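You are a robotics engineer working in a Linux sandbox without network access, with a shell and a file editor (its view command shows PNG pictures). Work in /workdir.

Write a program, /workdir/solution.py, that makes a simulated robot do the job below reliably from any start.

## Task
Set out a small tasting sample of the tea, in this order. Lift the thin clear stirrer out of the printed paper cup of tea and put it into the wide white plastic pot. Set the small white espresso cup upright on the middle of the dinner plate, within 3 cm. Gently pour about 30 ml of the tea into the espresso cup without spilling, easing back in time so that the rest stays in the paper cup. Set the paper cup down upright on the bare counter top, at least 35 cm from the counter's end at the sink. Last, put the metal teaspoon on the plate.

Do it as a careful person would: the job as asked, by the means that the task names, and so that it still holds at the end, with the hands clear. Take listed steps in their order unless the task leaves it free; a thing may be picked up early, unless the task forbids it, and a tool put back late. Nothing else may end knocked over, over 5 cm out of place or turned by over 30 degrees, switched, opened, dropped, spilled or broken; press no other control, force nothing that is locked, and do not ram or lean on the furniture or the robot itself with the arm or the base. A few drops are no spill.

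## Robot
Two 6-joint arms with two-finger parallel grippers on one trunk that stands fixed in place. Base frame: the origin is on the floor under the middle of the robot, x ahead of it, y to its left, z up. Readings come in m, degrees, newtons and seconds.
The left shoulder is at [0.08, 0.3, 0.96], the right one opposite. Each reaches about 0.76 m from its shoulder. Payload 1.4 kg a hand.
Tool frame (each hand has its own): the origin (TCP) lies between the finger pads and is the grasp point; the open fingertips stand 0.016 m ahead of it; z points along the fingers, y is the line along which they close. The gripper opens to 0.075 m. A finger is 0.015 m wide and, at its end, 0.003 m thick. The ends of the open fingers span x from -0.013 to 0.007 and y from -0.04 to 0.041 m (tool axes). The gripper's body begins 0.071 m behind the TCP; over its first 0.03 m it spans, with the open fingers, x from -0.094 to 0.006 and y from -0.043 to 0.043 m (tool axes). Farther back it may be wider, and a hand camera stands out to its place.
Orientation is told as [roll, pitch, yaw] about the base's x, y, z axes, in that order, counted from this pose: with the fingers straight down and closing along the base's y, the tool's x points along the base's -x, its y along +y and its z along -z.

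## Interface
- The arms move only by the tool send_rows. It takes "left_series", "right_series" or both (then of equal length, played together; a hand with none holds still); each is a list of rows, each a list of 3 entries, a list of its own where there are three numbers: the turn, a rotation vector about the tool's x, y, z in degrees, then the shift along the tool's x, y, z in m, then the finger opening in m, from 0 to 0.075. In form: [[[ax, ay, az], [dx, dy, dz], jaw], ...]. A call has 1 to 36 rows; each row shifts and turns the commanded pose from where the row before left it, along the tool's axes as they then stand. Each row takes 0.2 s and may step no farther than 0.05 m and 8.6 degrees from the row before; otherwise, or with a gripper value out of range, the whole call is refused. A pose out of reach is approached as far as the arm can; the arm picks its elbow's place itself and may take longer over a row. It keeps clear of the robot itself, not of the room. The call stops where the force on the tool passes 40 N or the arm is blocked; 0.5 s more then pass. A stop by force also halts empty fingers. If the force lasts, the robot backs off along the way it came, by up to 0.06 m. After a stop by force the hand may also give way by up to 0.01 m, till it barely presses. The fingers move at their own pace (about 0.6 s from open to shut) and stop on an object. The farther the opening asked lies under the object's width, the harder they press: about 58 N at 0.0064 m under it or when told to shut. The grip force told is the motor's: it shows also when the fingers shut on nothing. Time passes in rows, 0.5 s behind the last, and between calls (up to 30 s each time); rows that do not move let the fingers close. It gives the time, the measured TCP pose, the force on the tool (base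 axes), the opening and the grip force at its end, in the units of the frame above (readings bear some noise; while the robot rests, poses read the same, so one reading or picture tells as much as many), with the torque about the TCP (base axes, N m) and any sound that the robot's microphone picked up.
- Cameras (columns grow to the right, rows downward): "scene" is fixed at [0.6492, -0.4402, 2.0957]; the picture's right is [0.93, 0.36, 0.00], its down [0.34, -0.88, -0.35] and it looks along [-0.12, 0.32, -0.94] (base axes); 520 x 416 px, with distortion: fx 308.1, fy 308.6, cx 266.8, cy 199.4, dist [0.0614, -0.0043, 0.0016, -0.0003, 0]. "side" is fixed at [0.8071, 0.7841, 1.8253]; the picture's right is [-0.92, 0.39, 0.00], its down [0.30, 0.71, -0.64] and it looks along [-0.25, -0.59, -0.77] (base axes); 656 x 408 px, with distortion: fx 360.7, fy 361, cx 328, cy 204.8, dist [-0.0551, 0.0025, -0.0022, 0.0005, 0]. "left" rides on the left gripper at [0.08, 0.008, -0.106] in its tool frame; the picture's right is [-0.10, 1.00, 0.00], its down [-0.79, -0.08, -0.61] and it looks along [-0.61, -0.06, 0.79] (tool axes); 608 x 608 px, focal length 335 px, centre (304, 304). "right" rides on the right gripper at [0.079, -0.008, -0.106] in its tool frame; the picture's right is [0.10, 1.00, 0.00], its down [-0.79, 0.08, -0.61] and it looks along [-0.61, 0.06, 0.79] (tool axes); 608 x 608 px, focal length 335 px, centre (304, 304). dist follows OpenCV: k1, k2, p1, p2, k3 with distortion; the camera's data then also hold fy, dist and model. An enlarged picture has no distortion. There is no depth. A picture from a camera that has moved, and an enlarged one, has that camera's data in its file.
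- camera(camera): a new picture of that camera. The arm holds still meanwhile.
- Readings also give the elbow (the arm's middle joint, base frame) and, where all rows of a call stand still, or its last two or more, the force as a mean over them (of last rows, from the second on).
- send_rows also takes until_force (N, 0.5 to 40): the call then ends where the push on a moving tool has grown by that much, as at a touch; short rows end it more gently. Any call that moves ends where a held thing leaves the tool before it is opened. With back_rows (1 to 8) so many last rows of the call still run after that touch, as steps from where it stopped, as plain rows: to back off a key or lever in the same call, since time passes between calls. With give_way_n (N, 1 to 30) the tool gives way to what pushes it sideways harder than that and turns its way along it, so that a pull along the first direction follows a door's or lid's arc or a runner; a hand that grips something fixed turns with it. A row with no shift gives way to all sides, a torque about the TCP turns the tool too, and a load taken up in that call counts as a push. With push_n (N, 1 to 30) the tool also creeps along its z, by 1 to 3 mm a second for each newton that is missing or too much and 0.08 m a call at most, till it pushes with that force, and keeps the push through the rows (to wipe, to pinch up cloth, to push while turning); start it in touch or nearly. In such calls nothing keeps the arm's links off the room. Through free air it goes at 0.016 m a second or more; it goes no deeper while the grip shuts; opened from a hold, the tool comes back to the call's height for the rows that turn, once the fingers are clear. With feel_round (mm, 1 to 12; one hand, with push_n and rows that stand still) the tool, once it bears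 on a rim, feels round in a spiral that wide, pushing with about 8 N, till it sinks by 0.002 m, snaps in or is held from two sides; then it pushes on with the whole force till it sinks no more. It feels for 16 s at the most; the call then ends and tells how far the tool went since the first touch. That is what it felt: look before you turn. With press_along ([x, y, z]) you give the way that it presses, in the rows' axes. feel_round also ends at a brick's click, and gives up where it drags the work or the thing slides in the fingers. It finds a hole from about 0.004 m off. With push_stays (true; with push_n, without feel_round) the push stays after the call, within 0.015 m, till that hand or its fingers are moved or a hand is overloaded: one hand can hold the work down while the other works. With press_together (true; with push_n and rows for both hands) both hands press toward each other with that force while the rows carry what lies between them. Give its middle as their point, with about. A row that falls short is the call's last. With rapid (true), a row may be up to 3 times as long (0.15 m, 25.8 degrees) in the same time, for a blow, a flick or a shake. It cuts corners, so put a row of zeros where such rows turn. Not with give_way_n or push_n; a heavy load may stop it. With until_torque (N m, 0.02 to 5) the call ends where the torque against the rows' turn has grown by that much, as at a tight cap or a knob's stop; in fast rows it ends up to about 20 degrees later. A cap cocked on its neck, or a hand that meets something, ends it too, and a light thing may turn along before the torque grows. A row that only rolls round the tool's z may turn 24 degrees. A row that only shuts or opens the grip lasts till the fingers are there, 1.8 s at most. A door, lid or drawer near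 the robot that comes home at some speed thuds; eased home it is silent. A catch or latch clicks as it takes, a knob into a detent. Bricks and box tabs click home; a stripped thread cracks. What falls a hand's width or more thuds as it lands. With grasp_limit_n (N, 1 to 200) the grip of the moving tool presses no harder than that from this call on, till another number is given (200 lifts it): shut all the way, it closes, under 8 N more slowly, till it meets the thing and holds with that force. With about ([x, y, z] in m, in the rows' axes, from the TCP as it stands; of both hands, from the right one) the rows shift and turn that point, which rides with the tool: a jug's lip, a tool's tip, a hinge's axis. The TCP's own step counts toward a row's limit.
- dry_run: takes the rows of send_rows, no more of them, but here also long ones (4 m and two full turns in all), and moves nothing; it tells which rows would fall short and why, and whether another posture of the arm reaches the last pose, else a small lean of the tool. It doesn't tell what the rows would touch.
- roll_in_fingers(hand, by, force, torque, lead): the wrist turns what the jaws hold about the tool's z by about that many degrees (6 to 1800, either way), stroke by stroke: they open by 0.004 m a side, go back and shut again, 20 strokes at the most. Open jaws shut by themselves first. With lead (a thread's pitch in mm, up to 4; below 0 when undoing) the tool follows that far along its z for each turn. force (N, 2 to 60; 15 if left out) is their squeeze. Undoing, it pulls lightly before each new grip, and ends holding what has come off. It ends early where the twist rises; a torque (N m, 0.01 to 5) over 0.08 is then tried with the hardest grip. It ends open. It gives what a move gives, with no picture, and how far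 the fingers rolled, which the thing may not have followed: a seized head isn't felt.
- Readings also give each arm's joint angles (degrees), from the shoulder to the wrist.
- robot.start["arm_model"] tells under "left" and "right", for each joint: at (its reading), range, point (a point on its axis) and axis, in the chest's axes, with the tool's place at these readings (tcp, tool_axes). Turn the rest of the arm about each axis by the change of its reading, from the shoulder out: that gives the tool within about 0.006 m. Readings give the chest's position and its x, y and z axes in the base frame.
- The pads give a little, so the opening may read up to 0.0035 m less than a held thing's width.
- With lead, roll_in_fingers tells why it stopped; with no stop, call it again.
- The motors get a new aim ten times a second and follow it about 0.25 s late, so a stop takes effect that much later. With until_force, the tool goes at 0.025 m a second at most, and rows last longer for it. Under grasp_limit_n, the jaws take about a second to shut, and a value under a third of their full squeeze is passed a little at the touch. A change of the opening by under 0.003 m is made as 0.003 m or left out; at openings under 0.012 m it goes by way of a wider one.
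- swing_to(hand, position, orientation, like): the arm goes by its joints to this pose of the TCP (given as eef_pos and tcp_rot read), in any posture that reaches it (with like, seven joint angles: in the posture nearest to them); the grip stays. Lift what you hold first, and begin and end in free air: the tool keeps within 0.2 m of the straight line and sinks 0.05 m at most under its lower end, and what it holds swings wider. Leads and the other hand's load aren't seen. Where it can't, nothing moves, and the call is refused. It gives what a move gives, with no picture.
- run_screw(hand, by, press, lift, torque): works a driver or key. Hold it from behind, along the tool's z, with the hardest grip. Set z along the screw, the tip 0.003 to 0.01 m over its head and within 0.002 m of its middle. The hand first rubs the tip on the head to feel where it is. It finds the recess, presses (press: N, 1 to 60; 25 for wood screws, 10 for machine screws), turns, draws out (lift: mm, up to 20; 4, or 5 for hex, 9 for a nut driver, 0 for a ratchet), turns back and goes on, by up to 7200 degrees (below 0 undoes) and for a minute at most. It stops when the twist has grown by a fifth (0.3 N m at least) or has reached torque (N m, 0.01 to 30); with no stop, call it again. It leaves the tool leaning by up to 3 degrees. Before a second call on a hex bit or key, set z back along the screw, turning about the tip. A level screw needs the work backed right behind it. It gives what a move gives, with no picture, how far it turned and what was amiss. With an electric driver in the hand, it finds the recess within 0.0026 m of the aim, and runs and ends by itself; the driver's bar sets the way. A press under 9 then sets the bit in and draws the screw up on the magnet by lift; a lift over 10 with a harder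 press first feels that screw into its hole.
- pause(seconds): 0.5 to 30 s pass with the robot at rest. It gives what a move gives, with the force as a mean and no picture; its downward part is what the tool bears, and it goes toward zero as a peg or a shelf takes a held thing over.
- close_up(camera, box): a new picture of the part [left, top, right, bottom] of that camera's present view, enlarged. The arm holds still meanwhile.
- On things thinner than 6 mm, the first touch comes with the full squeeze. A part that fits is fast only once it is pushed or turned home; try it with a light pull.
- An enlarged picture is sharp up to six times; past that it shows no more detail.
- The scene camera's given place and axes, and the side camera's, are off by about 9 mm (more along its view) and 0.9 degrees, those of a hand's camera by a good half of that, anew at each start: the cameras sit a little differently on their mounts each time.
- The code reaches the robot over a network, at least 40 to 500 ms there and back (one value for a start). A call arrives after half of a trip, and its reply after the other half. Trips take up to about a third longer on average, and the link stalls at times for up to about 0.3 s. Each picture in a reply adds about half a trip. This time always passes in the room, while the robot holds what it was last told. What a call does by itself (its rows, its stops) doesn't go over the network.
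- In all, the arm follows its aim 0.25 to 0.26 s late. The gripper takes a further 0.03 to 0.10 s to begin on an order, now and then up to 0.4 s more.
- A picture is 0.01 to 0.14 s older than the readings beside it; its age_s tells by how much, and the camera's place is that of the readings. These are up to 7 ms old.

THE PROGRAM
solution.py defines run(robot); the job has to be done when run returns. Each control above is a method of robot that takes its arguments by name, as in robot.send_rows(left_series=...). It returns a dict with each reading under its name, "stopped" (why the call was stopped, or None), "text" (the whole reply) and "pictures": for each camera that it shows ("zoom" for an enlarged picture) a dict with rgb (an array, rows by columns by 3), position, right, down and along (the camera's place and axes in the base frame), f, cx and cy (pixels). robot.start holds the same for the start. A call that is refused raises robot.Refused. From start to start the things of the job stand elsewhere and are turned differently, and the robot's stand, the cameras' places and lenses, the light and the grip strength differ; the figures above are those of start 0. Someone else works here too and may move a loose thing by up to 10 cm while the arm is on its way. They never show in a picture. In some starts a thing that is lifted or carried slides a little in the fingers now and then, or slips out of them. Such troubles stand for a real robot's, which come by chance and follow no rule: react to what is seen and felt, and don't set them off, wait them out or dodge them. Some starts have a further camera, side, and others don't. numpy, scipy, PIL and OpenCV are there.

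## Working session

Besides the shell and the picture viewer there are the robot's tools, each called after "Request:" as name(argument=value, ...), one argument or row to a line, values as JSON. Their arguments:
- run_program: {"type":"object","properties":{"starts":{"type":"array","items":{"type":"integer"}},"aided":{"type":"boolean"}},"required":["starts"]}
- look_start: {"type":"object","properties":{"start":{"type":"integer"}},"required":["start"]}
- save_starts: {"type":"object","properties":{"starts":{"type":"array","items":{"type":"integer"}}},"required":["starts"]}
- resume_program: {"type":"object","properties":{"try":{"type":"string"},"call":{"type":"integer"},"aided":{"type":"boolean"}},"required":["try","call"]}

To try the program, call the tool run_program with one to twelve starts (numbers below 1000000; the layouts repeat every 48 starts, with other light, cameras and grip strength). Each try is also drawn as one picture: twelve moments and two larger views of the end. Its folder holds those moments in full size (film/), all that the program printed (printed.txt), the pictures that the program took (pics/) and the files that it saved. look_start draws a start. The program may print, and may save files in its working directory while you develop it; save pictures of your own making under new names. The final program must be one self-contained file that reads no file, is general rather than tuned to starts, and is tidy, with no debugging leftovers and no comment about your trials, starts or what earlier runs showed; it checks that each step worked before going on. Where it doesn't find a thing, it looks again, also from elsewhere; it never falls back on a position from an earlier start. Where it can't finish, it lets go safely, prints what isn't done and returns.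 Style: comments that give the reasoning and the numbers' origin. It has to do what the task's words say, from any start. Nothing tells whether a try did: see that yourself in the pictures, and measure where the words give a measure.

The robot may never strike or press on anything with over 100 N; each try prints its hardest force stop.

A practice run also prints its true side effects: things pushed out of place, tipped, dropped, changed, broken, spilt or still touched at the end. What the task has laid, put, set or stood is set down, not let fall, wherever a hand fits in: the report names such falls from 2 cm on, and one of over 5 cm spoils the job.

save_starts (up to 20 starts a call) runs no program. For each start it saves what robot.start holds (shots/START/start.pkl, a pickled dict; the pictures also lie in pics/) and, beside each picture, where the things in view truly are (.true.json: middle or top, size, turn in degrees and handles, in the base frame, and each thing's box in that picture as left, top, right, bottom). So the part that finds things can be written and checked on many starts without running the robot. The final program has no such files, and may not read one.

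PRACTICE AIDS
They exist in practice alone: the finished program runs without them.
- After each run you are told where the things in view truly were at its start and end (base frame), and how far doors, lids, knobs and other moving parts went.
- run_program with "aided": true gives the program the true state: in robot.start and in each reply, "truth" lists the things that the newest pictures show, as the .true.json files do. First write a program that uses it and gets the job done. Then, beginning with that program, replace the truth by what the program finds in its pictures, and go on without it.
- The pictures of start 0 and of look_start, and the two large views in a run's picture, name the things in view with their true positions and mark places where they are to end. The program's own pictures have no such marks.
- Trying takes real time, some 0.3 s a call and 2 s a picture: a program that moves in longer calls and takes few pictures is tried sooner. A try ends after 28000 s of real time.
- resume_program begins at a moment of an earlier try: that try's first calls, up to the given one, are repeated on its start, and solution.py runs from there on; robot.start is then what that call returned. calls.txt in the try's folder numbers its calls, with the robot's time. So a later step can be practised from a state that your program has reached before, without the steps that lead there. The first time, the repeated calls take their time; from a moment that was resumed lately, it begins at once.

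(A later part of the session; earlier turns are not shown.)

```bash
cd /workdir && cat src/c_arm.py
```

```text
# ---------------------------------------------------------------------------- the arms
# Link sizes are those of robot.start["arm_model"], reduced to a closed form: a turntable, three
# parallel hinges and a wrist whose last two axes meet.
SHOULDER_OUT, UPPER_ARM, FOREARM, FOREARM_BEND, WRIST_LINK = 0.02, 0.2639, 0.2522, 13.78, 0.074
WRIST = np.array([-0.044, 0.0, -0.1663])   # where the last two axes meet, in the tool's frame
CAMERA, CAMERA_AXES = np.array([0.08, 0.0, -0.106]), np.array([[0, 1, 0], [-0.79, 0, -0.61], [-0.61, 0, 0.79]])
LINK_RADIUS, OPEN = 0.04, 0.075
# By how many degrees each joint's command has to lead for it to turn down, and up: its friction
# and its sag, from commands and readings over the counter. The shoulder's band is worth 17 mm.
LEAD = np.array([[-0.25, -1.5, -0.5, -1.4, -0.5, -0.55], [0.3, 0.1, 0.5, -0.4, 0.7, 0.4]])

# The hand as balls (x, y, z, radius) in the tool's frame, from side views of it. A finger's y
# counts from its pad. The hand's camera is a 2 cm cube on a rod and hangs lowest when the fingers point ahead.
FINGER_BALLS = np.array([
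    [0.005, 0.001, 0.014, 0.002], [-0.004, 0.001, 0.014, 0.002], [0.003, 0.003, -0.002, 0.004],
    [-0.014, 0.003, 0.0, 0.004], [0.0, 0.006, -0.02, 0.007], [-0.026, 0.006, -0.02, 0.007],
    [-0.004, 0.012, -0.048, 0.012], [-0.035, 0.012, -0.046, 0.012], [-0.06, 0.012, -0.056, 0.011],
    [-0.082, 0.012, -0.061, 0.01]])
BODY_BALLS = np.array(
    [[x, y, -0.083, 0.016] for x in (-0.008, -0.044, -0.08) for y in (-0.032, 0, 0.032)]
    + [[-0.044, 0, -0.125, 0.033], [-0.044, 0, -0.166, 0.042], [0.092, 0, -0.122, 0.016]]
    + [[x, 0, -0.126, 0.008] for x in (0.0, 0.025, 0.05, 0.07)])

# A finger's silhouette in the hand's camera: outer edge, tip, inner edge.
FINGER_EDGE = np.array([[0.007, 0.0197, -0.04], [0.007, 0.0076, -0.011], [0.007, 0.0027, 0.016],
                        [0.007, 0.0001, 0.016], [-0.006, 0.0001, 0.0157], [-0.031, 0.0009, -0.015],
                        [-0.0433, 0.0017, -0.03]])
FINGER_BASE = np.array([[x, y, -0.062] for x in (0.008, -0.06) for y in (0.0, 0.027)])
PALM = np.array([[x, y, z] for x in (0.008, -0.09) for y in (-0.066, 0.066) for z in (-0.063, -0.09)])


def both_fingers(points, opening):
    out = points + np.eye(points.shape[1])[1] * opening / 2
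    return out, out * (1 - 2 * np.eye(points.shape[1])[1])


def straight(start, end, count=12):
    """Poses along a straight line and an even turn, both ends included."""
    share = np.linspace(0, 1, count)[:, None]
    spin = rotvec_of(start[:3, :3].T @ end[:3, :3])
    return rigid(start[:3, :3] @ turn(share * spin), start[:3, 3] + share * (end[:3, 3] - start[:3, 3]))


def backed(poses, back, up):
    """Tool poses drawn back level, against the way that the fingers point, and raised."""
    ahead = (poses[..., :3, 2] - 0.2 * poses[..., :3, 0]) * [1, 1, 0]   # x tells when the fingers point down
    return shifted(poses, up * UP - back * unit(ahead))


Sighting = namedtuple("Sighting", "fits shares")


class Misreading:
    """How the arms truly lie against their readings, as a Kalman filter's mean and covariance.

    A shift (m) and a turn of the trunk in the map and an offset for each joint (degrees) account
    for all postures to 1.5 mm and 0.3 degrees. The shift is mostly the scene camera's own error.
    """
    SPREAD = np.array([0.02, 0.02, 0.004, 0.7, 0.9, 0.9] + [0.6, 0.7, 0.8, 2.5, 2.5, 2.5] * 2)
    # From look to look; no weight takes up the turntable's play.
    DRIFT = np.array([0.002, 0.002, 0.001, 0.05, 0.05, 0.05] + [0.3, 0.1, 0.15, 0.3, 0.3, 0.3] * 2)
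    CHEST = np.array([0.0, 0.0, 0.96])

    def __init__(self):
        self.mean, self.doubt = 0 * self.SPREAD, np.diag(self.SPREAD ** 2)

    def trunk(self, error):
        return rigid(turn(np.radians(error[..., 3:6])), error[..., :3] + self.CHEST) @ rigid(place=-self.CHEST)

    def widen(self):
        """After a look that found nothing, the belief itself may be at fault."""
        self.doubt += np.diag((0.25 * self.SPREAD) ** 2)


class Arm:
    """One arm. Its poses are told as they truly are, in the frame of the map."""

    def __init__(self, cell, side):
        self.cell, self.side = cell, side
        self.sign = 1 if side == "right" else -1
        model, chest = cell.robot.start["arm_model"][side], cell.robot.start["chest position"]
        self.root = np.array([*model["point"][0][:2], model["point"][1][2]]) + chest
        self.limits = np.delete(model["range"], 2, axis=0)   # the third entry is no joint
        self.error = cell.misreading
        self.own = np.arange(6) + (6 if side == "right" else 12)   # its joints' entries there
        self.calibrated = False
        self.mount = None          # correction of the camera's place on the hand, once measured
        self.command = self.reading()
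        self.jaw = OPEN
        self.exit = None           # how far back and up it has to go to be clear of a thing
        self.load = None           # the thing held,
        self.grip = None           # and its pose in the tool's frame

    # -- where it is

    def told(self, what):
        return self.cell.readings[f"{self.side}_{what}"]

    def reading(self):
        angles = Rotation.from_euler("xyz", self.told("tcp_rot"), degrees=True)
        return rigid(angles.as_matrix() @ FINGERS_DOWN, self.told("eef_pos"))

    def from_readings(self, poses, error=None):
        error = self.error.mean if error is None else error
        return self.error.trunk(error) @ self.forward(self.inverse(poses)[0] + error[..., self.own])

    def to_readings(self, poses):
        return self.forward(self.solve(poses)[0])

    @property
    def pose(self):
        return self.from_readings(self.reading())

    def azimuth_of(self, place):
        return bearing(place - self.root)

    # -- kinematics

    def solve(self, poses):
        """Joint readings, and the slack: the least of degrees to a joint's end and millimetres to full stretch."""
        joints, slack = self.inverse(np.linalg.inv(self.error.trunk(self.error.mean)) @ poses)
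        joints = joints - self.error.mean[self.own]
        return joints, np.minimum(slack, np.minimum(joints - self.limits[:, 0], self.limits[:, 1] - joints).min(-1))

    def inverse(self, poses):
        """The same for a faultless arm whose joints have no ends."""
        wrist = poses[..., :3, 3] + poses[..., :3, :3] @ WRIST - self.root
        swing = bearing(wrist)
        axes = about(2, -swing) @ poses[..., :3, :3]
        sideways = np.degrees(np.arcsin(np.clip(axes[..., 1, 2], -1, 1)))
        dip = np.degrees(np.arctan2(-axes[..., 0, 2], -axes[..., 2, 2]))
        rest = np.swapaxes(about(1, dip) @ about(0, sideways) @ FINGERS_DOWN, -1, -2) @ axes
        out = np.hypot(wrist[..., 0], wrist[..., 1]) - SHOULDER_OUT + WRIST_LINK * np.sin(np.radians(dip))
        high = wrist[..., 2] + WRIST_LINK * np.cos(np.radians(dip))
        span = np.hypot(out, high)
        bend = np.arccos(np.clip((span ** 2 - UPPER_ARM ** 2 - FOREARM ** 2) / (2 * UPPER_ARM * FOREARM), -1, 1))
        shoulder = np.degrees(np.arctan2(out, high)
                              - np.arctan2(FOREARM * np.sin(bend), UPPER_ARM + FOREARM * np.cos(bend)))
        elbow = np.degrees(bend) + FOREARM_BEND
        joints = np.stack([self.sign * swing, shoulder, elbow, dip + 180 - shoulder - elbow,
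                           90 - self.sign * sideways, self.sign * bearing(rest[..., :, 0])], -1)
        # Near the turntable's axis, and with the wrist bent far aside, small moves need fast joints.
        return joints, np.minimum.reduce([1000 * (UPPER_ARM + FOREARM - span), 72 - np.abs(sideways),
                                          1000 * (np.hypot(wrist[..., 0], wrist[..., 1]) - 0.13)])

    def skeleton(self, joints):
        """Shoulder, elbow, end of the forearm and wrist (... x 4 x 3) of that faultless arm."""
        lean = np.radians(np.cumsum(joints[..., 1:4], -1) - [0, FOREARM_BEND, 0])
        lengths = np.array([UPPER_ARM, FOREARM, WRIST_LINK])
        out, high = (np.insert(np.cumsum(lengths * f(lean), -1), 0, 0, axis=-1) for f in (np.sin, np.cos))
        radial = heading(self.sign * joints[..., :1])
        return self.root + (out + SHOULDER_OUT)[..., None] * radial + high[..., None] * UP

    def forward(self, joints):
        axes = (about(2, self.sign * joints[..., 0]) @ about(1, joints[..., 1:4].sum(-1) - 180)
                @ about(0, self.sign * (90 - joints[..., 4])) @ FINGERS_DOWN @ about(2, self.sign * joints[..., 5]))
        return rigid(axes, self.skeleton(joints)[..., 3, :] - axes @ WRIST)

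    def around(self, start, end, count=16):
        """A path that is straight as seen from the turntable; it keeps an upright load upright."""
        swings = np.linspace(*(self.azimuth_of(p[:3, 3]) for p in (start, end)), count)
        table = rigid(about(2, swings), self.root)
        return table @ straight(np.linalg.inv(table[0]) @ start, np.linalg.inv(table[-1]) @ end, count)

    def by_joints(self, start, end, count=16):
        path = self.from_readings(self.forward(np.linspace(self.solve(start)[0], self.solve(end)[0], count)))
        return np.concatenate([start[None], path[1:-1], end[None]])

    def facing(self, azimuth, radius, height, pitch):
        """A tool pose that points straight away from the turntable."""
        return rigid(pointing(azimuth, pitch), self.root * [1, 1, 0] + radius * heading(azimuth) + height * UP)

    def balls(self, poses, opening, grips=None, load=None):
        """Balls (... x n x 4) that stand for the hand, its load and the arm's links at these poses."""
        own = np.vstack([*both_fingers(FINGER_BALLS, opening), BODY_BALLS])
        bones = self.skeleton(self.solve(poses)[0]) + self.error.mean[:3]
        links = [bones[..., k, :] + share * (bones[..., k + 1, :] - bones[..., k, :])
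                 for k, count in enumerate((5, 5, 2)) for share in np.arange(count) / count]
        middles, radii = [carry(poses, own[:, :3]), np.stack(links, -2)], [own[:, 3], [LINK_RADIUS] * len(links)]
        if grips is not None:
            hull = (load or self.load).hull
            middles, radii = middles + [carry(poses @ grips, hull)], radii + [[0.001] * len(hull)]
        middles = np.concatenate(middles, -2)
        return np.concatenate([middles, np.concatenate(radii)[:, None] + 0 * middles[..., :1]], -1)

    # -- moving

    def send(self, commands, **options):
        """Plays poses, told as readings, one to a row; returns why it stopped, or None."""
        for first in range(0, len(commands), 36):
            chain = np.concatenate([self.command[None], commands[first:first + 36]])
            steps = np.linalg.inv(chain[:-1]) @ chain[1:]
            rows = [[np.degrees(rotvec_of(s[:3, :3])).tolist(), s[:3, 3].tolist(), self.jaw] for s in steps]
            reply = self.cell.call("send_rows", **{f"{self.side}_series": rows}, **options)
            self.command = chain[-1]
            # The joints' give explains 2 cm and 3 degrees; beyond that the robot has dropped the rest of its aim.
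            short = np.linalg.norm((self.command - self.reading())[:3, 3]) > 0.035 or turn_between(self.command, self.reading()) > 6
            if reply["stopped"] or short or "out of reach" in reply["text"]:
                self.command = self.reading()
                return reply["stopped"] or "out of reach"
        return None

    def follow(self, path, speed, spin, keep_lag):
        """Runs along a path that begins at the tool, easing in and out, at up to m/s and degrees/s."""
        path = self.to_readings(path)
        spins = rotvec_of(np.swapaxes(path[:-1, :3, :3], 1, 2) @ path[1:, :3, :3])
        moves = np.diff(path[:, :3, 3], axis=0)
        joint_moves = np.abs(np.diff(self.inverse(path)[0], axis=0)).max(1)
        seconds = np.maximum.reduce([np.linalg.norm(moves, axis=1) / speed, joint_moves / 45,
                                     np.degrees(np.linalg.norm(spins, axis=1)) / spin]) + 1e-6
        clock = np.r_[0, np.cumsum(seconds)]
        count = int(np.ceil(clock[-1] / 0.2)) + 2
        pace = np.minimum(np.minimum(np.arange(1, count + 1), np.arange(count, 0, -1)) / 3, 1)
        pace = np.minimum(pace * max(1, clock[-1] / 0.2 / pace.sum()), 1)
        at = np.interp(np.cumsum(pace) / pace.sum() * clock[-1], clock, np.arange(len(path)))
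        k = np.minimum(at.astype(int), len(moves) - 1)
        part = (at - k)[:, None]
        poses = rigid(path[k, :3, :3] @ turn(part * spins[k]), path[k, :3, 3] + part * moves[k])
        stopped = self.send(self.leading(poses, keep_lag))
        self.cell.note("lead", self, None, None, None, (keep_lag, poses), None)  # DEBUG
        return stopped

    def leading(self, poses, keep_lag):
        """Commands that bring the soft joints to these readings: each runs ahead of its joint,
        the way that it turns. A lag beyond the usual fades out, unless it is to be kept."""
        joints = self.inverse(np.concatenate([self.reading()[None], poses]))[0]
        lead, commands = self.inverse(self.command)[0] - joints[0], [self.command]
        excess = np.array([np.minimum(lead - LEAD[0], 0), np.maximum(lead - LEAD[1], 0)])
        for aim, step, left in zip(joints[1:], np.diff(joints, axis=0), np.linspace(1, keep_lag, len(joints))[1:]):
            lead = np.clip(lead + 4 * step, *(LEAD + left * excess))
            command = self.forward(np.clip(aim + lead, *self.limits.T))
            rows = max(np.linalg.norm((command - commands[-1])[:3, 3]) / 0.049, turn_between(command, commands[-1]) / 8.5)
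            commands.extend(straight(commands[-1], command, int(rows) + 2)[1:])
        return np.array(commands[1:])

    def go(self, path, speed, spin, keep_lag=False):
        """A move that has to get through."""
        stopped = self.follow(path, speed, spin, keep_lag)
        if self.load is not None and not self.holding():
            raise Trouble(f"the {self.load.name} has slipped out of the fingers")
        if stopped and stopped != "out of reach":
            raise Trouble(f"the {self.side} arm was stopped: {stopped}")

    def slide(self, goal, speed=0.08, spin=25.0, keep_lag=False):
        self.go(straight(self.pose, goal), speed, spin, keep_lag)

    def touch_down(self, goal):
        """Comes down on the goal and feels for the surface: there the tool stops following its command."""
        self.slide(goal, 0.04)
        heights = [self.pose[2, 3]]
        for _ in range(8):
            self.slide(shifted(self.pose, -0.004 * UP), keep_lag=True)
            heights.append(self.pose[2, 3])
            # Friction alone can swallow a step or two, so a stall well above the goal has to last.
            steps = 1 if heights[-1] < goal[2, 3] + 0.003 else 3
            if len(heights) > steps and heights[-1 - steps] - heights[-1] < 0.0015 * steps:
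                return
        raise Trouble(f"the {self.side} hand finds nothing under it")

    def settle(self, goal, within=0.002, tries=3):
        """Works the command against the joints' friction till the tool is at the goal."""
        for _ in range(tries):
            miss = np.linalg.inv(self.pose) @ goal
            if np.linalg.norm(miss[:3, 3]) < within and np.linalg.norm(rotvec_of(miss[:3, :3])) < 0.025:
                return
            self.slide(goal, keep_lag=True)

    def set_jaw(self, opening, **options):
        self.jaw = float(opening)
        self.send(self.command[None], **options)
        return self.told("gripper_width")

    def holding(self):
        """Whether the fingers still feel their load."""
        low, high = self.load.widths
        return (low < self.told("gripper_width") < high and self.told("gripper_force") > 3
                and "left the tool" not in (self.cell.readings["stopped"] or ""))

    # -- looking

    def picture(self, box=None):
        """A picture of the hand's camera, or a part of it enlarged, told in the tool's frame."""
        if box is None:
            view = View(self.cell.call("camera", camera=self.side)["pictures"][self.side])
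        else:
            view = View(self.cell.call("close_up", camera=self.side, box=box)["pictures"]["zoom"])
        view = view.moved(np.linalg.inv(self.reading()))
        if self.mount is None:
            self.mount = self.measure_mount(view)
        return view.moved(self.mount).without(PALM)

    def past_fingers(self, view):
        """Such a picture told in the map, with the fingers and their load masked."""
        hulls = list(both_fingers(np.vstack([FINGER_EDGE, FINGER_BASE]), self.told("gripper_width")))
        if self.load is not None:
            hulls.append(carry(self.grip, self.load.hull))
        return view.without(*hulls).moved(self.pose)

    def measure_mount(self, view):
        """The camera sits up to 1 cm beside its given place and 2 cm before or behind it; the fingers in its picture tell."""
        points, along = polyline(FINGER_EDGE, [20, 12, 4, 8, 14, 10])
        outline = np.vstack(both_fingers(points, self.told("gripper_width"))), np.vstack(both_fingers(along, 0))
        shifts = box_of_shifts(view, 0.014, 0.001, 0.03, 0.002)
        start = np.r_[shifts[edge_match(view, edge_field(view, 1.2), outline, shifts).argmax()], 0, 0, 0]
        x, found, *_ = fit(view, lambda x: placed(outline, rigid(turn(x[3:]), x[:3])), start, [0.008] * 6, (4, 3, 2, 2))
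        if found.mean() < 0.8:
            raise Trouble(f"the {self.side} camera does not show its fingers")
        return np.linalg.inv(rigid(turn(x[3:]), x[:3]))

    def sight(self, view, anchor=None):
        """Learns how the arm truly lies by laying the map's things on a picture of its camera.

        All but the anchor may stand 2 mm off their places. Nothing is learnt unless the anchor fits,
        or with none in view the whole. Tells that, and the share of its edges that each thing in view shows.
        """
        view, reading, pose, error = self.past_fingers(view), self.reading(), self.pose, self.error
        things = [anchor] * (anchor is not None) + [t for t in self.cell.landmarks() if t is not anchor]
        outlines = [self.in_sight(view, t, things) for t in things]
        owner = np.concatenate([np.full(len(o[0]), k) for k, o in enumerate(outlines)])
        points, along = join(outlines)
        if len(points) < 25:
            return Sighting(False, {})
        # The picture tells the tool's pose only: six blends of the errors, each of unit spread.
        doubt = error.doubt + np.diag(error.DRIFT ** 2 * np.isin(np.arange(18), np.r_[:6, self.own]))
        root = np.linalg.cholesky(doubt)
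        moves = self.from_readings(reading, error.mean + 0.01 * root.T) - pose
        blends = root @ np.linalg.svd(moves.reshape(18, 16))[0][:, :6]

        def outline_at(x):
            off = np.pad(np.resize(x[6:], (len(things), 2)), ((0, 0), (0, 1))) * [[t is not anchor] for t in things]
            true = self.from_readings(reading, error.mean + blends @ x[:6])
            return placed((points + 0.002 * off[owner], along), pose @ np.linalg.inv(true))

        start = np.pad(rough_fit(view, outline_at, np.ones(6)), (0, 2 * len(things)))
        x, found, seen, left = fit(view, outline_at, start, np.ones(len(start)), (4, 3, 2, 2))
        shares = {t: found[owner == k].sum() / seen[owner == k].sum()
                  for k, t in enumerate(things) if seen[owner == k].sum() >= 25}
        fits = shares[anchor] > anchor.likely if anchor in shares else found.sum() > 0.6 * max(seen.sum(), 150)
        fits = fits and np.linalg.norm(x[:6]) < 5
        self.cell.note("sight", self, view, outline_at(x), things[0], (fits, shares, x), self.from_readings(reading, error.mean + blends @ x[:6]))  # DEBUG
        if fits:
            error.mean = error.mean + blends @ x[:6]
            error.doubt = doubt - blends @ (np.eye(6) - left[:6, :6]) @ blends.T
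            self.calibrated = True
        return Sighting(fits, shares)

    @staticmethod
    def in_sight(view, thing, things):
        """The part of a thing's outline that neither the hand nor a nearer vessel hides."""
        def distance(t):
            return np.linalg.norm(t.place - view.eye)

        nearer = [carry(t.pose, t.hull) for t in things if isinstance(t, Vessel) and t is not thing
                  and (distance(t) < distance(thing) or not isinstance(thing, Vessel))]
        points, along = thing.edges(view.eye)
        shows = sample(view.without(*nearer).clear, view.project(points)) > 0.99
        shows &= (points - view.eye) @ view.axes[2] > 0.02
        return points[shows], along[shows]

    def check_grip(self, view):
        """Measures how the held vessel sits in the fingers; returns whether it was seen there."""
        points, along = self.load.edges(view.eye, self.grip)
        outline = points * [1, 1 - self.load.give * self.told("gripper_force"), 1], along

        def slip(x):
            return rigid(turn(x[3:]), x[:3])

        def fitted(start, spread):
            x, found, seen, _ = fit(view, lambda x: placed(outline, slip(x)), start, spread, (4, 3, 2, 2))
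            return found.sum() / max(seen.sum(), 20), x

        share, x = fitted(np.zeros(6), [0.002, 0.002, 0.002, 0.03, 0.03, 0.03])
        if share < 0.7:
            # Between the pads it mostly slides and swings about their common axis; a knock can also roll it.
            slides = np.stack(combinations(np.arange(-12, 13) * 0.0015, np.arange(-2, 3) * 0.002, np.arange(-5, 6) * 0.003), 1)
            field, tries = edge_field(view, 1.5), []
            for swing, roll in np.radians(combinations(np.arange(-21, 22, 3), [-6, 0, 6])).T:
                match = edge_match(view, field, placed(outline, rigid(turn([0, swing, roll]))), slides)
                match -= 0.03 * ((slides ** 2).sum(1) / 0.015 ** 2 + (swing / 0.3) ** 2 + (roll / 0.15) ** 2)
                tries.append((match.max(), *slides[match.argmax()], 0, swing, roll))
            slid = fitted(max(tries)[1:], [0.008, 0.003, 0.008, 0.03, 0.15, 0.06])
            if slid[0] > share + 0.08:
                share, x = slid
        self.cell.note("grip", self, view, placed(outline, slip(x)), self.load, share, slip(x))  # DEBUG
        if share > self.load.likely:
            self.grip = slip(x) @ self.grip
        return share > self.load.likely
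```

```bash
cd /workdir && cat src/d_survey.py
```

```text
# ---------------------------------------------------------------------------- the survey

def peaks(chart, thing, count):
    """The poses at which the thing's sign best fits a view from straight above."""
    field, parts = edge_field(chart, 1.0), thing.sign()
    level = COUNTER + parts[0][0][:, 2].mean()
    best, best_turn = np.full(field.shape[:2], -1.0), np.zeros(field.shape[:2])
    for angle in thing.turns:
        below_eye, score = rigid(about(2, angle), [*chart.eye[:2], COUNTER]), 1.0
        for part in parts:
            px, normal = pixel_normals(chart, placed(part, below_eye))
            px = (px - chart.centre).round().astype(int)
            half = np.abs(px).max()
            stencil = np.zeros((2 * half + 1, 2 * half + 1, 2), np.float32)
            np.add.at(stencil, (px[:, 1] + half, px[:, 0] + half), doubled(normal) / len(px))
            match = sum(cv2.filter2D(field[..., k], -1, stencil[..., k], borderType=cv2.BORDER_CONSTANT) for k in (0, 1))
            score = score * np.maximum(match, 0) ** (1 / len(parts))
        best_turn[score > best] = angle
        best = np.maximum(best, score)
    found = []
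    for _ in range(count):
        row, column = np.unravel_index(best.argmax(), best.shape)
        x, y, _ = chart.on_level(np.array([column, row]), level)
        found.append((best[row, column], rigid(about(2, best_turn[row, column]), [x, y, COUNTER])))
        cv2.circle(best, (int(column), int(row)), int(0.03 * chart.focal[0] / (chart.eye[2] - level)), -1.0, -1)
    return found


class Chart(View):
    """Pictures from one eye, merged into a view straight down on a rectangle of the counter.
    `ground` holds the point of the counter for each of its pixels, which are `pixel` wide."""

    def __init__(self, views, low, high, pixel):
        x, y = np.meshgrid(np.arange(high[0], low[0], -pixel), np.arange(high[1], low[1], -pixel), indexing="ij")
        self.ground, self.pixel = np.dstack([x, y, np.full_like(x, COUNTER)]), pixel
        eye, colour, weight = views[0].eye, 0, 1e-9
        for view in views:
            px = view.project(self.ground)
            # Each picture fades out toward its border, so that no seam passes for an edge.
            fade = np.clip(np.minimum(px, view.size - 1 - px).min(-1), 0, 30) * (sample(view.clear, px) + 1e-6)
            colour, weight = colour + sample(view.rgb, px) * fade[..., None], weight + fade
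        super().__init__({"rgb": (colour / weight[..., None]).astype(np.float32), "position": eye,
                          "right": [0, -1, 0], "down": [-1, 0, 0], "along": -UP, "f": (eye[2] - COUNTER) / pixel,
                          "cx": (high[1] - eye[1]) / pixel + 0.5, "cy": (high[0] - eye[0]) / pixel + 0.5})
        self.clear = cv2.erode((weight > 0.5).astype(np.float32), np.ones((7, 7)))


def counter_edges(chart, plate):
    """The x of the counter's front edge and the y of its end at the sink."""
    xs, ys = chart.ground[:, 0, 0], chart.ground[0, :, 1]
    # The end is the first dark gap to the right of the plate; a median along it passes over the things.
    rows = np.abs(xs - plate.place[0] + 0.08) < 0.2
    light = np.ma.median(np.ma.array(chart.lab[rows, :, 0], mask=chart.clear[rows] < 1), axis=0).filled(0)
    beside = ys < plate.place[1] - plate.radius - 0.01
    dark = beside & (light < 0.62 * np.median(light[beside][:40]))
    end = ys[dark.argmax() if dark.any() else -1]
    # The front is the first long straight edge between the plate and the robot.
    columns = (ys > end + 0.03) & (ys < end + 0.75)
    crosswise = -edge_field(chart, 1.2)[:, columns, 0]
    crosswise = cv2.dilate(crosswise, np.ones((3, 1))).sum(1) / (chart.clear[:, columns].sum(1) + 20)
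    line = (xs < plate.place[0] - plate.radius - 0.01) & (crosswise > 0.45)
    return xs[line.argmax() if line.any() else -1], end


def steel(chart, front, end):
    """Which points of the chart lie on the counter and have its grey hue."""
    x, y = chart.ground[..., 0], chart.ground[..., 1]
    on_top = (x > front) & (y > end) & (chart.clear > 0)
    grey = np.median(chart.lab[on_top & (x < front + 0.3) & (y < end + 0.7)], axis=0)
    return on_top & (np.linalg.norm(cv2.GaussianBlur(chart.lab - grey, (0, 0), 1.2)[..., 1:], axis=-1) < 10)


def bare_room(chart, front, end):
    """For each point of the chart, the radius of plain counter around it."""
    lab = cv2.GaussianBlur(chart.lab, (0, 0), 1.2)
    slope = np.sqrt(sum((cv2.Sobel(lab, -1, dx, 1 - dx, scale=1 / 8) ** 2).sum(2) for dx in (0, 1)))
    # Stains and glare change by under 2 Lab units a pixel, the edges of things by more.
    plain = steel(chart, front, end) & (slope < 2)
    room = cv2.distanceTransform(np.pad(plain, 1).astype(np.uint8), cv2.DIST_L2, 5)[1:-1, 1:-1] * chart.pixel
    # Plain patches on other things are cut off from the largest one, which is the counter.
    _, patch = cv2.connectedComponents((room > 0.01).astype(np.uint8))
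    return room * (patch == np.bincount(patch[patch > 0], minlength=2).argmax())


def tea_level(view, vessel):
    """Height of the tea's edge on the inner wall, or None if the vessel shows no tea."""
    levels = np.arange(vessel.floor + 0.001, vessel.height - 0.008, 0.0002)[:, None, None]
    out = heading(np.arange(0, 360, 3.0))
    edge = vessel.place + vessel.inside(levels) * out + levels * UP
    shows = vessel.shows(edge, view.eye) * sample(view.clear, view.project(edge))
    tea, wet, dry, wall = ((sample(view.lab, view.project(edge + side * out)) * shows[..., None]).sum(1)
                           / (shows.sum(1)[:, None] + 10) + 1e-6 for side in (-0.005, -0.0008, 0.0008, 0.002))
    # Shade darkens the wall too, but only tea is redder than it: by 0.25 or more in a / L, shade by 0.04.
    darkening = (dry - wet)[:, 0] * (tea[:, 1] / tea[:, 0] - wall[:, 1] / wall[:, 0] > 0.1)
    return levels[darkening.argmax()].item() if darkening.max() > 4 else None


def leaning_stirrer(view, vessel):
    """The likeliest pose of a stirrer with its foot on the vessel's floor and its shaft on the
    rim, and over how many millimetres the picture bears that out."""
    field, lengths = edge_field(view, 0.8), np.arange(0.012, Stirrer.length + 0.012, 0.003)
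    pixel = np.linalg.norm(vessel.place - view.eye) / view.focal[0]

    def weigh(lean, askew, back):
        foot = vessel.place + 0.006 * UP - (back * (vessel.inside(0.006) - 0.003))[:, None] * heading(lean + askew)
        axis = unit(vessel.place + vessel.height * UP + (vessel.inside(vessel.height) - 0.003) * heading(lean) - foot)
        points = foot[:, None] + lengths[:, None] * axis[:, None]
        px = view.project(points)
        step = (px[:, -1:] - px[:, :1]) / (len(lengths) - 1)
        normal = unit(step[..., ::-1] * [1, -1])
        # It looks 2 to 6 mm wide as it is twisted, and both its edges have to show. Past its top they have to end.
        weight = vessel.shows(points, view.eye) * np.where(lengths < Stirrer.length, 1, -0.5)
        evidence = -np.inf
        for half in np.array([0.0011, 0.0017, 0.0024, 0.0031]) / pixel:
            edges = np.minimum(*((sample(field, px + side * normal) * doubled(normal)).sum(-1) for side in (half, -half)))
            evidence = np.maximum(evidence, ((np.maximum(edges, 0) - 0.15) * weight).sum(1))
        evidence = evidence * np.linalg.norm(step[:, 0], axis=1) * pixel * 1000
        slant = np.degrees(np.arccos(axis[:, 2]))
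        # Mostly it slides right across; that settles what one picture leaves open.
        return evidence - 2 * (1 - back) - 2 * (askew / 30) ** 2, foot, bearing(axis), slant

    coarse = np.array(combinations(np.arange(0, 360, 1.5), np.arange(-48, 49, 4), [1, 0.6, 0.2, -0.3]))
    likely = coarse[:, np.argsort(-weigh(*coarse)[0])[:40]]
    nudges = np.array(combinations([-0.5, 0, 0.5], [-1.4, 0, 1.4], [-0.13, 0, 0.1]))
    evidence, foot, lean, slant = weigh(*(likely[:, :, None] + nudges[:, None]).reshape(3, -1))
    best = evidence.argmax()
    return rigid(about(2, lean[best]) @ about(1, slant[best]), foot[best]), evidence[best]


def lying_stirrer(chart, front, end):
    """The same for a stirrer on the counter: a strip that is lighter than the grey on both its sides, and that ends."""
    light, pixel = chart.lab[..., 0], chart.pixel
    usable, px = steel(chart, front, end).astype(np.float32), np.dstack(np.indices(light.shape)[::-1])
    half = round((Stirrer.length / 2 + 0.012) / pixel)
    steps, tries = np.arange(-half, half + 1), []
    for angle in np.arange(0, 180, 1.5):
        along = -heading(angle)[1::-1]   # the chart has -y to the right and -x downward
        sides = [px + side / pixel * along[::-1] * [1, -1] for side in (0.006, -0.006)]
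        ridge = np.clip((light - np.maximum(*(sample(light, side) for side in sides))) - 1.5, -1, 1)
        ridge *= usable * np.minimum(*(sample(usable, side) for side in sides))
        stencil = np.zeros((len(steps),) * 2, np.float32)
        columns, rows = (half + np.outer(along, steps)).round().astype(int)
        np.add.at(stencil, (rows, columns), np.where(np.abs(steps) * pixel < Stirrer.length / 2, 1, -0.5))
        evidence = cv2.filter2D(ridge, -1, stencil, borderType=cv2.BORDER_CONSTANT)
        tries.append((1000 * pixel * evidence.max(), angle, *chart.ground.reshape(-1, 3)[evidence.argmax()]))
    evidence, angle, *place = max(tries)
    return rigid(about(2, angle), place), evidence


def handle_bearing(view, cup):
    """Which way the espresso cup's handle points."""
    angles = np.arange(0, 360, 2.0)
    handles = band(placed(cup.handle, rigid(about(2, angles), cup.place)), 0.0033, view.eye)
    rim = carry(cup.pose, circle(cup.radius, cup.height, 24)[0])
    return angles[agreement(view, edge_field(view.without(rim, rim=1), 0.8), handles).mean(1).argmax()]


class Overhead:
    """The scene camera. What it shows is the map; each arm finds its own place in that map."""

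    def __init__(self, cell):
        self.cell = cell
        self.lens = View(cell.robot.start["pictures"]["scene"])
        self.correction = None   # of its given place, once gauged

    def prepared(self, picture):
        view = View(picture) if self.correction is None else View(picture).moved(self.correction)
        for arm in self.cell.arms:
            for *middle, radius in arm.balls(arm.pose, arm.jaw, arm.grip):
                size = view.focal[0] * (radius + 0.004) / np.linalg.norm(middle - view.eye)
                cv2.circle(view.clear, view.project(np.array(middle)).round().astype(int).tolist(), int(size), 0, -1)
        return view

    def enlarge(self, middle, zoom):
        reply = self.cell.call("close_up", camera="scene", box=self.lens.box(middle, zoom))
        return self.prepared(reply["pictures"]["zoom"])

    def close_up(self, place, across=0.2):
        """The sharpest picture that shows this much around the place, down to the shapes' own 0.6 mm a pixel."""
        span = self.lens.focal[0] * max(across, 0.0006 * self.lens.size[1]) / np.linalg.norm(place - self.lens.eye)
        return self.enlarge(self.lens.project(place), min(6.0, self.lens.size[1] / span))

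    def chart(self):
        """All that the arms can reach, from one plain picture."""
        view = self.prepared(self.cell.call("camera", camera="scene")["pictures"]["scene"])
        return Chart([view], (0.15, -1.0), (1.0, 0.8), 0.0025)

    def fine_chart(self, low, high, pixel=0.0011):
        """A rectangle of the counter, pieced together from as many enlargements as it takes."""
        ground = np.stack(combinations(*np.linspace(low, high, 25).T, [COUNTER]), 1)
        px = self.lens.project(ground)
        px = px[((px > 0) & (px < self.lens.size)).all(1)]
        zoom = np.clip((self.lens.eye[2] - COUNTER) / self.lens.focal[0] / pixel, 1, 6)
        counts = np.ceil(np.ptp(px, axis=0) / (0.9 * self.lens.size / zoom))
        cell_size = np.ptp(px, axis=0) / counts + 1e-6
        tiles = np.unique((px - px.min(0)) // cell_size, axis=0)
        return Chart([self.enlarge(px.min(0) + (t + 0.5) * cell_size, zoom) for t in tiles], low, high, pixel)

    def gauge(self, plate, guess):
        """The camera's given height is off by up to 3 cm; the size of the plate, if it is at the guess, tells."""
        view = self.close_up(guess[:3, 3], 0.3)
        points, along = plate.edges(view.eye, guess)
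        ray = (guess[:3, 3] - view.eye) / (guess[:3, 3] - view.eye)[2]
        moves = np.array([[1, 0, 0], [0, 1, 0], ray])
        tries = np.stack(combinations(*[np.arange(-8, 9) * 0.0015] * 2, np.arange(-5, 6) * 0.01), 1)
        start = tries[edge_match(view, edge_field(view, 1.2), (points, along), tries @ moves).argmax()]
        x, found, *_ = fit(view, lambda x: (points + x @ moves, along), start, [0.01, 0.01, 0.03], (3, 2, 2))
        if found.mean() > 0.7:
            self.correction = rigid(place=-x[2] * ray)
```

```bash
cd /workdir && cat src/e_plan.py
```

```text
# ---------------------------------------------------------------------------- the map and the planner

class Cell:
    """The robot, the map of the counter, and ways through it."""

    def __init__(self, robot):
        self.robot, self.readings = robot, robot.start
        self.misreading = Misreading()
        self.arms = [Arm(self, "right"), Arm(self, "left")]
        self.overhead = Overhead(self)
        self.plate, self.pot, self.cup, self.espresso = Plate(), Pot(), PaperCup(), EspressoCup()
        self.spoon, self.stirrer = Spoon(), Stirrer()
        self.front, self.end = 0.0, -9.0   # the counter's edges, once seen
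        self.bare = None                   # rows of x, y and the radius of bare counter there

    def call(self, control, **arguments):
        reply = getattr(self.robot, control)(**arguments)
        if "left_eef_pos" in reply:
            self.readings = reply
        return reply

    def holder(self, thing):
        return next((arm for arm in self.arms if arm.load is thing), None)

    def nearest_arm(self, thing):
        return min(self.arms, key=lambda arm: np.linalg.norm(arm.root - thing.place))

    def standing(self):
        things = self.plate, self.pot, self.cup, self.espresso, self.spoon, self.stirrer
        return [t for t in things if t.pose is not None and not self.holder(t)]

    def landmarks(self):
        return [t for t in self.standing() if t.seen and t not in (self.spoon, self.stirrer)]

    # -- weighing poses

    def in_the_way(self, arm):
        """The other arm's balls, if it has a load; an empty one is parked."""
        return [ball for other in self.arms if other is not arm and other.load is not None
                for ball in other.balls(other.pose, other.jaw, other.grip)]

    def gap(self, arm, balls, skip=None):
        """The least distance of each set of this arm's balls from the counter and what stands or is held over it."""
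        x, y, z, r = np.moveaxis(balls, -1, 0)
        # Past the counter's end come the sink's rim, 5 cm higher, and farther on a pan 15 cm high.
        floor = COUNTER + np.interp(self.end - y, [0.02, 0.05, 0.13, 0.17], [0, 0.06, 0.06, 0.17]) * (x + r > self.front)
        if self.plate.pose is not None:
            floor = np.maximum(floor, self.plate.surface(balls[..., :3], 0.7 * r))
        gaps = z - r - floor + 0.012 * ((r > 0.0015) & (r < 0.005))   # the fingertips may touch down
        posts = [post for t in self.standing() if t is not skip for post in t.posts()]
        posts += [(*ball[:2], ball[3] + 0.03, ball[2] + ball[3] + 0.03) for ball in self.in_the_way(arm)]
        for px, py, radius, top in posts:
            beside = np.maximum(np.hypot(x - px, y - py) - radius, 0)
            gaps = np.minimum(gaps, np.hypot(beside, np.maximum(z - top, 0)) - r)
        return gaps.min(-1)

    def strain(self, arm, tools, opening, skip=None, grips=None, load=None):
        """A cost for each row of tool poses (... x k x 4 x 4): infinite where one is out of reach or
        collides, about 1 where it only just works, near 0 with 25 mm or degrees to spare."""
        joints, slack = arm.solve(tools)
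        cost, reached = np.full(slack.shape[:-1], np.inf), slack.min(-1) > 1
        if reached.any():
            grips = None if grips is None else np.broadcast_to(grips, tools.shape)[reached]
            gap = self.gap(arm, arm.balls(tools[reached], opening, grips, load), skip).min(-1)
            bent = ((joints[reached][..., 4:] - [90, 0]) / 140) ** 2   # a straight wrist errs least
            # Within 5 mm of full stretch, the elbow's friction reads as a force of 25 N and more.
            spare = slack[reached].min(-1)
            cost[reached] = (np.exp(-spare / 12) + 3 * np.exp(-spare / 2.5) + bent.sum(-1).max(-1)
                             + np.where(gap > 0, np.exp(-gap / 0.006), np.inf))
        return cost

    def access(self, arm, thing, tools, opening, rise, glide=0.0):
        """The cost of coming and going at these grasps with open fingers, and of lifting from them."""
        back, up = thing.approach
        ways = [backed(tools, share * back, share * up) for share in (0, 0.5, 1)] + [backed(tools, glide, rise)]
        return self.strain(arm, np.stack(ways, -3), opening, thing)

    def placing(self, thing, poses, costs, rise):
        """A function that weighs setting the thing down at each of the poses, for an arm and its grips."""
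        def weigh(arm, grips):
            tools = poses[:, None] @ np.linalg.inv(grips)
            return costs[:, None] + self.access(arm, thing, tools, thing.parting, rise, thing.glide)

        return weigh

    def best_grasp(self, thing, weigh, rise):
        """The cost, arm, tool pose and grip that best suit both taking the thing and what `weigh` has to follow."""
        tools, grips, costs = thing.grasps()
        best = np.inf, None, None, None
        for arm in self.arms:
            cost = costs + self.access(arm, thing, tools, thing.opening, rise)
            able = np.isfinite(cost)
            if able.any():
                distinct, which = np.unique(grips[able].round(6), axis=0, return_inverse=True)
                cost[able] += weigh(arm, distinct).min(0)[which.ravel()]
                k = cost.argmin()
                best = min(best, (cost[k], arm, tools[k], grips[k]), key=lambda plan: plan[0])
        return best

    def bare_spots(self, room):
        """Places with this much bare counter around them that are clear of the things as they now stand."""
        spots = self.bare[self.bare[:, 2] > room]
        for thing in self.standing():
            reach = 0.07 if thing is self.spoon else thing.radius
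            spots = spots[np.linalg.norm(spots[:, :2] - thing.place[:2], axis=1) > reach + room]
        spots = spots[spots[:, 0] < self.plate.place[0]]   # farther back the tall clutter begins
        return np.c_[spots[:, :2], np.full(len(spots), COUNTER)], 0.5 * np.exp((room - spots[:, 2]) / 0.015)

    def stopovers(self, thing, weigh, rise):
        """Poses on the counter, each with the cost of taking the thing anew there and finishing."""
        spots, crowded = self.bare_spots(0.075 if thing is self.spoon else 0.055)
        near = np.argsort(np.linalg.norm(spots - (thing.place + self.plate.place) / 2, axis=1))[:150:3]
        k, angle = combinations(near, np.arange(0, 360, 15))
        poses, (_, grips, costs) = rigid(about(2, angle), spots[k.astype(int)]), thing.grasps()
        onward = np.full(len(poses), np.inf)
        for arm in self.arms:
            finish = costs + weigh(arm, grips).min(0)
            good = [g for g in np.argsort(finish)[:6] if np.isfinite(finish[g])]
            if good:
                taking = self.placing(thing, poses, crowded[k.astype(int)], rise)(arm, grips[good])
                onward = np.minimum(onward, (taking + finish[good]).min(1))
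        return poses[np.isfinite(onward)], onward[np.isfinite(onward)]

    # -- travelling

    def travel(self, arm, goal):
        """Takes the lowest way to the goal that keeps 25 mm from everything, as far as its ends allow."""
        start, ways = arm.pose, []
        for lift, pull in zip(*combinations([0, 0.025, 0.05, 0.09, 0.14, 0.2, 0.28], [0, 0.06, 0.12])):
            top = min(start[2, 3], goal[2, 3]) + lift
            a, b = (shifted(p, max(top - p[2, 3], 0) * UP - pull * (top > p[2, 3]) * heading(arm.azimuth_of(p[:3, 3])))
                    for p in (start, goal))
            for across in (arm.around, arm.by_joints):
                path = np.concatenate([straight(start, a, 5)[:-1], across(a, b, 24), straight(b, goal, 5)[1:]])
                joints, slack = arm.solve(path)
                if slack.min() < min(2, slack[0], slack[-1]) - 0.01 or np.abs(np.diff(joints, axis=0)).max() > 30:
                    continue
                if isinstance(arm.load, Vessel) and tilt_of(path @ arm.grip).max() > tilt_of(start @ arm.grip) + 12:
                    continue
                gap = self.gap(arm, arm.balls(path, arm.jaw, arm.grip))
                allowed = [gap[k] + 0.25 * np.linalg.norm(path[:, :3, 3] - path[k, :3, 3], axis=1) for k in (0, -1)]
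                ways.append(((gap - np.minimum(np.minimum(*allowed), 0.025)).min(), path))
            if ways and max(way[0] for way in ways) > -0.004:
                break
        spare, path = max(ways, key=lambda way: min(way[0], -0.004), default=(-1, None))
        if spare < -0.018:
            raise Trouble(f"no clear way for the {arm.side} arm")
        arm.go(path, *((0.12, 25) if isinstance(arm.load, Vessel) else (0.2, 38)))

    def vantage(self, arm, tool, back, up):
        """A pose with room around it, as nearly as can be this far back and up from the tool pose."""
        less, more = combinations([0, 0.02, 0.04, 0.07, 0.1], [-0.03, -0.015, 0, 0.02, 0.04, 0.07])
        poses = backed(tool, (back - less)[:, None], (up + more)[:, None])
        cost = self.strain(arm, poses[:, None], arm.jaw, grips=arm.grip) + 4 * np.hypot(less, more)
        return poses[cost.argmin()]

    def rest(self, arm):
        """Raises an empty hand over the things and swings it out to its side, off the counter."""
        parked = arm.facing(-70.0 * arm.sign, 0.33, COUNTER + 0.23, 65)
        if np.linalg.norm(arm.pose[:3, 3] - parked[:3, 3]) > 0.05:
            if arm.pose[2, 3] < COUNTER + 0.13:
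                arm.slide(self.vantage(arm, arm.pose, 0.01, COUNTER + 0.15 - arm.pose[2, 3]), 0.15)
            arm.jaw = OPEN
            self.travel(arm, parked)

    def step_aside(self, arm, thing, margin):
        """Takes a loaded hand, over the counter, out of the lines in which the scene camera and the other hand see the thing."""
        swing, inward = combinations(np.arange(-50, 51, 5.0), np.arange(-0.04, 0.33, 0.02))
        table = rigid(about(2, swing), arm.root) @ rigid(place=-arm.root)
        poses = table @ shifted(arm.pose, 0.01 * UP - inward[:, None] * heading(arm.azimuth_of(arm.pose[:3, 3])))
        other = next(other for other in self.arms if other is not arm)
        sights = [self.overhead.lens.eye - thing.place] + [other.root + UP - thing.place] * (arm.load is self.cup)
        balls = arm.balls(poses, arm.jaw, arm.grip)
        clear = np.min([np.linalg.norm(np.cross(balls[..., :3] - thing.place, unit(sight)), axis=-1) - balls[..., 3]
                        for sight in sights], axis=(0, 2))
        cost = (self.strain(arm, poses[:, None], arm.jaw, grips=arm.grip) + (poses[:, 0, 3] < self.front + 0.05)
                + 60 * np.maximum(thing.radius + margin - clear, 0)
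                + 2 * np.linalg.norm(poses[:, :3, 3] - arm.pose[:3, 3], axis=1))
        self.travel(arm, poses[cost.argmin()])

    # -- finding things

    def may_stand(self, thing, place):
        """Whether a place is on the plate or the counter's free front, and not taken by another vessel."""
        if thing is self.plate or not self.plate.seen:
            return True
        distance = {t: np.linalg.norm((place - t.place)[:2]) / t.radius for t in self.landmarks() if t is not thing}
        on_counter = 0.01 < place[0] - self.front < (0.37 if thing is self.spoon else 0.6) and place[1] > self.end + 0.01
        return (distance.pop(self.plate) < 1 or on_counter) and min(distance.values(), default=1) >= 1

    def confirm(self, thing, guesses, least, view=None):
        """Whether the thing shows that much likeness at one of the guesses; if so, the map takes over the best."""
        best = least, None, None
        for guess in guesses:
            if thing is self.plate and self.overhead.correction is None:
                self.overhead.gauge(thing, guess)
            if thing is not self.plate and self.plate.seen:
                guess = rigid(guess[:3, :3], [*guess[:2, 3], self.plate.surface(guess[:3, 3])])
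            picture = view or self.overhead.close_up(guess[:3, 3] + 0.03 * UP, 2 * thing.radius + 0.06)
            look = *thing.examine(picture, guess), picture
            self.note("examine", None, picture, thing.edges(picture.eye, look[1]), thing, *look[:2])  # DEBUG
            best = max(best, look, key=lambda b: b[0])
            if best[0] > thing.sure:
                break
        if best[1] is None:
            return False
        _, thing.pose, thing.view = best
        if thing is self.espresso:
            thing.pose = rigid(about(2, handle_bearing(thing.view, thing)), thing.place)
        return True

    def search(self, thing, thorough):
        """Looks for the thing all over the counter: in a plain picture, in enlargements, then through the hands."""
        def found_in(chart, view=None):
            guesses = [(score, pose) for score, pose in peaks(chart, thing, 15) if self.may_stand(thing, pose[:3, 3])]
            for score, guess in guesses[:4]: self.note("peak", None, chart, None, thing, score, guess)  # DEBUG
            guesses = [pose for score, pose in guesses[:4] if score > 0.25] + [thing.pose] * (thing.pose is not None)
            return self.confirm(thing, guesses, thing.likely, view)

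        if thing is not self.spoon and found_in(self.overhead.chart()):   # the spoon is too thin for that chart
            return True
        if thing is self.plate or not self.plate.seen:
            return found_in(self.overhead.fine_chart((0.25, -0.8), (0.95, 0.6), 0.002))
        low, high = (self.front - 0.05, self.end - 0.05), (self.plate.place[0] + 0.15, self.end + 0.55)
        farther = (low[0], high[1] - 0.15), (high[0], high[1] + 0.35)
        if any(found_in(self.overhead.fine_chart(*part)) for part in ((low, high), farther)):
            return True
        for arm, side in [(arm, side) for arm in self.arms for side in (0.6, 0.15) if thorough]:
            self.calibrate(arm)
            self.travel(arm, arm.facing(arm.azimuth_of(np.array([0.55, -side * arm.sign, 0])), 0.33, COUNTER + 0.27, 62))
            view = arm.picture()
            arm.sight(view)
            view = arm.past_fingers(view)
            self.rest(arm)
            if found_in(Chart([view], low, farther[1], 0.0011), view):
                return True
        return False

    def locate(self, things, thorough=True):
        """Brings the map up to date on these things: first where they were, and failing that anywhere."""
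        for thing in things:
            thing.seen = thing.pose is not None and self.confirm(thing, [thing.pose], thing.sure)
        for thing in things:
            thing.seen = thing.seen or self.search(thing, thorough)

    def lookout(self, arm, place):
        """The cost and tool pose from which the hand's camera best looks down on the place, at about 52 degrees.
        For a far place the hand has to roll, which brings the camera up from under it."""
        aside, radius, height, pitch, roll = combinations(
            np.arange(-20, 21, 5), np.arange(0.3, 0.76, 0.04), np.arange(0.2, 0.5, 0.04), np.arange(0, 81, 10),
            [-100, -70, 0, 70, 100])
        tools = arm.facing(arm.azimuth_of(place) + aside, radius[:, None], COUNTER + height[:, None], pitch)
        tools = tools @ rigid(about(2, roll))
        back = unit(carry(tools, CAMERA[None])[:, 0] - place)
        right, down, along = CAMERA_AXES @ np.einsum("nji,nj->in", tools[:, :3, :3], -back)
        slope = np.degrees(np.arcsin(back[:, 2]))
        # The picture reaches to 0.9, and its lower half shows the fingers. Farther back the tall clutter begins.
        good = (np.abs(right) < 0.65 * along) & (np.abs(down + 0.35 * along) < 0.3 * along)
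        good &= (np.abs(slope - 52) < 11) & (tools[:, 0, 3] < self.front + 0.3)
        for *middle, size in self.in_the_way(arm):
            good &= np.linalg.norm(np.cross(middle - place, back), axis=1) > size + 0.04
        cost = np.full(len(tools), np.inf)
        cost[good] = self.strain(arm, tools[good, None], OPEN) + ((slope[good] - 52) / 12) ** 2 + height[good]
        return cost.min(), arm, tools[cost.argmin()]

    def look_into(self, vessel):
        """A close-up of the vessel from aslant, through an empty hand, and the vessel as it lies in it; or None."""
        mouth = vessel.place + (vessel.height - 0.02) * UP
        cost, arm, tool = min((self.lookout(arm, mouth) for arm in self.arms if arm.load is None), key=lambda t: t[0])
        if np.isinf(cost):
            return None
        self.note("lookout", arm, None, None, vessel, (cost, *tool[:3, 3], np.degrees(np.arcsin(unit(carry(tool, CAMERA[None])[0] - mouth)[2])), arm.solve(tool)[0][5]), None)  # DEBUG
        self.travel(arm, tool)
        view, seen, share = arm.picture(), copy.copy(vessel), 0
        if arm.sight(view).fits:
            view = arm.past_fingers(view)
            zoom = np.linalg.norm(mouth - view.eye) / view.focal[0] / 0.0004   # the shapes are true to 0.5 mm
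            seen.view = arm.past_fingers(arm.picture(view.box(view.project(mouth), zoom)))
            share, seen.pose = vessel.examine(seen.view, vessel.pose)
            self.note("examine", None, seen.view, seen.edges(seen.view.eye), vessel, share, seen.pose)  # DEBUG
        self.rest(arm)
        return seen if share > vessel.likely else None

    def calibrate(self, arm):
        """The arm's first look: from high up, at all the things. Its readings may be 6 degrees off, the map 3 cm."""
        if arm.calibrated:
            return
        middle = np.mean([t.place for t in self.landmarks()], axis=0)
        for aside, pitch in ((0, 48), (15, 40), (-15, 56)):
            arm.jaw = OPEN
            self.travel(arm, arm.facing(arm.azimuth_of(middle) + aside, 0.36, COUNTER + 0.25, pitch))
            with suppress(Trouble):
                if arm.sight(arm.picture()).fits:
                    return
        raise Trouble(f"the {arm.side} hand's camera does not find the things")
```

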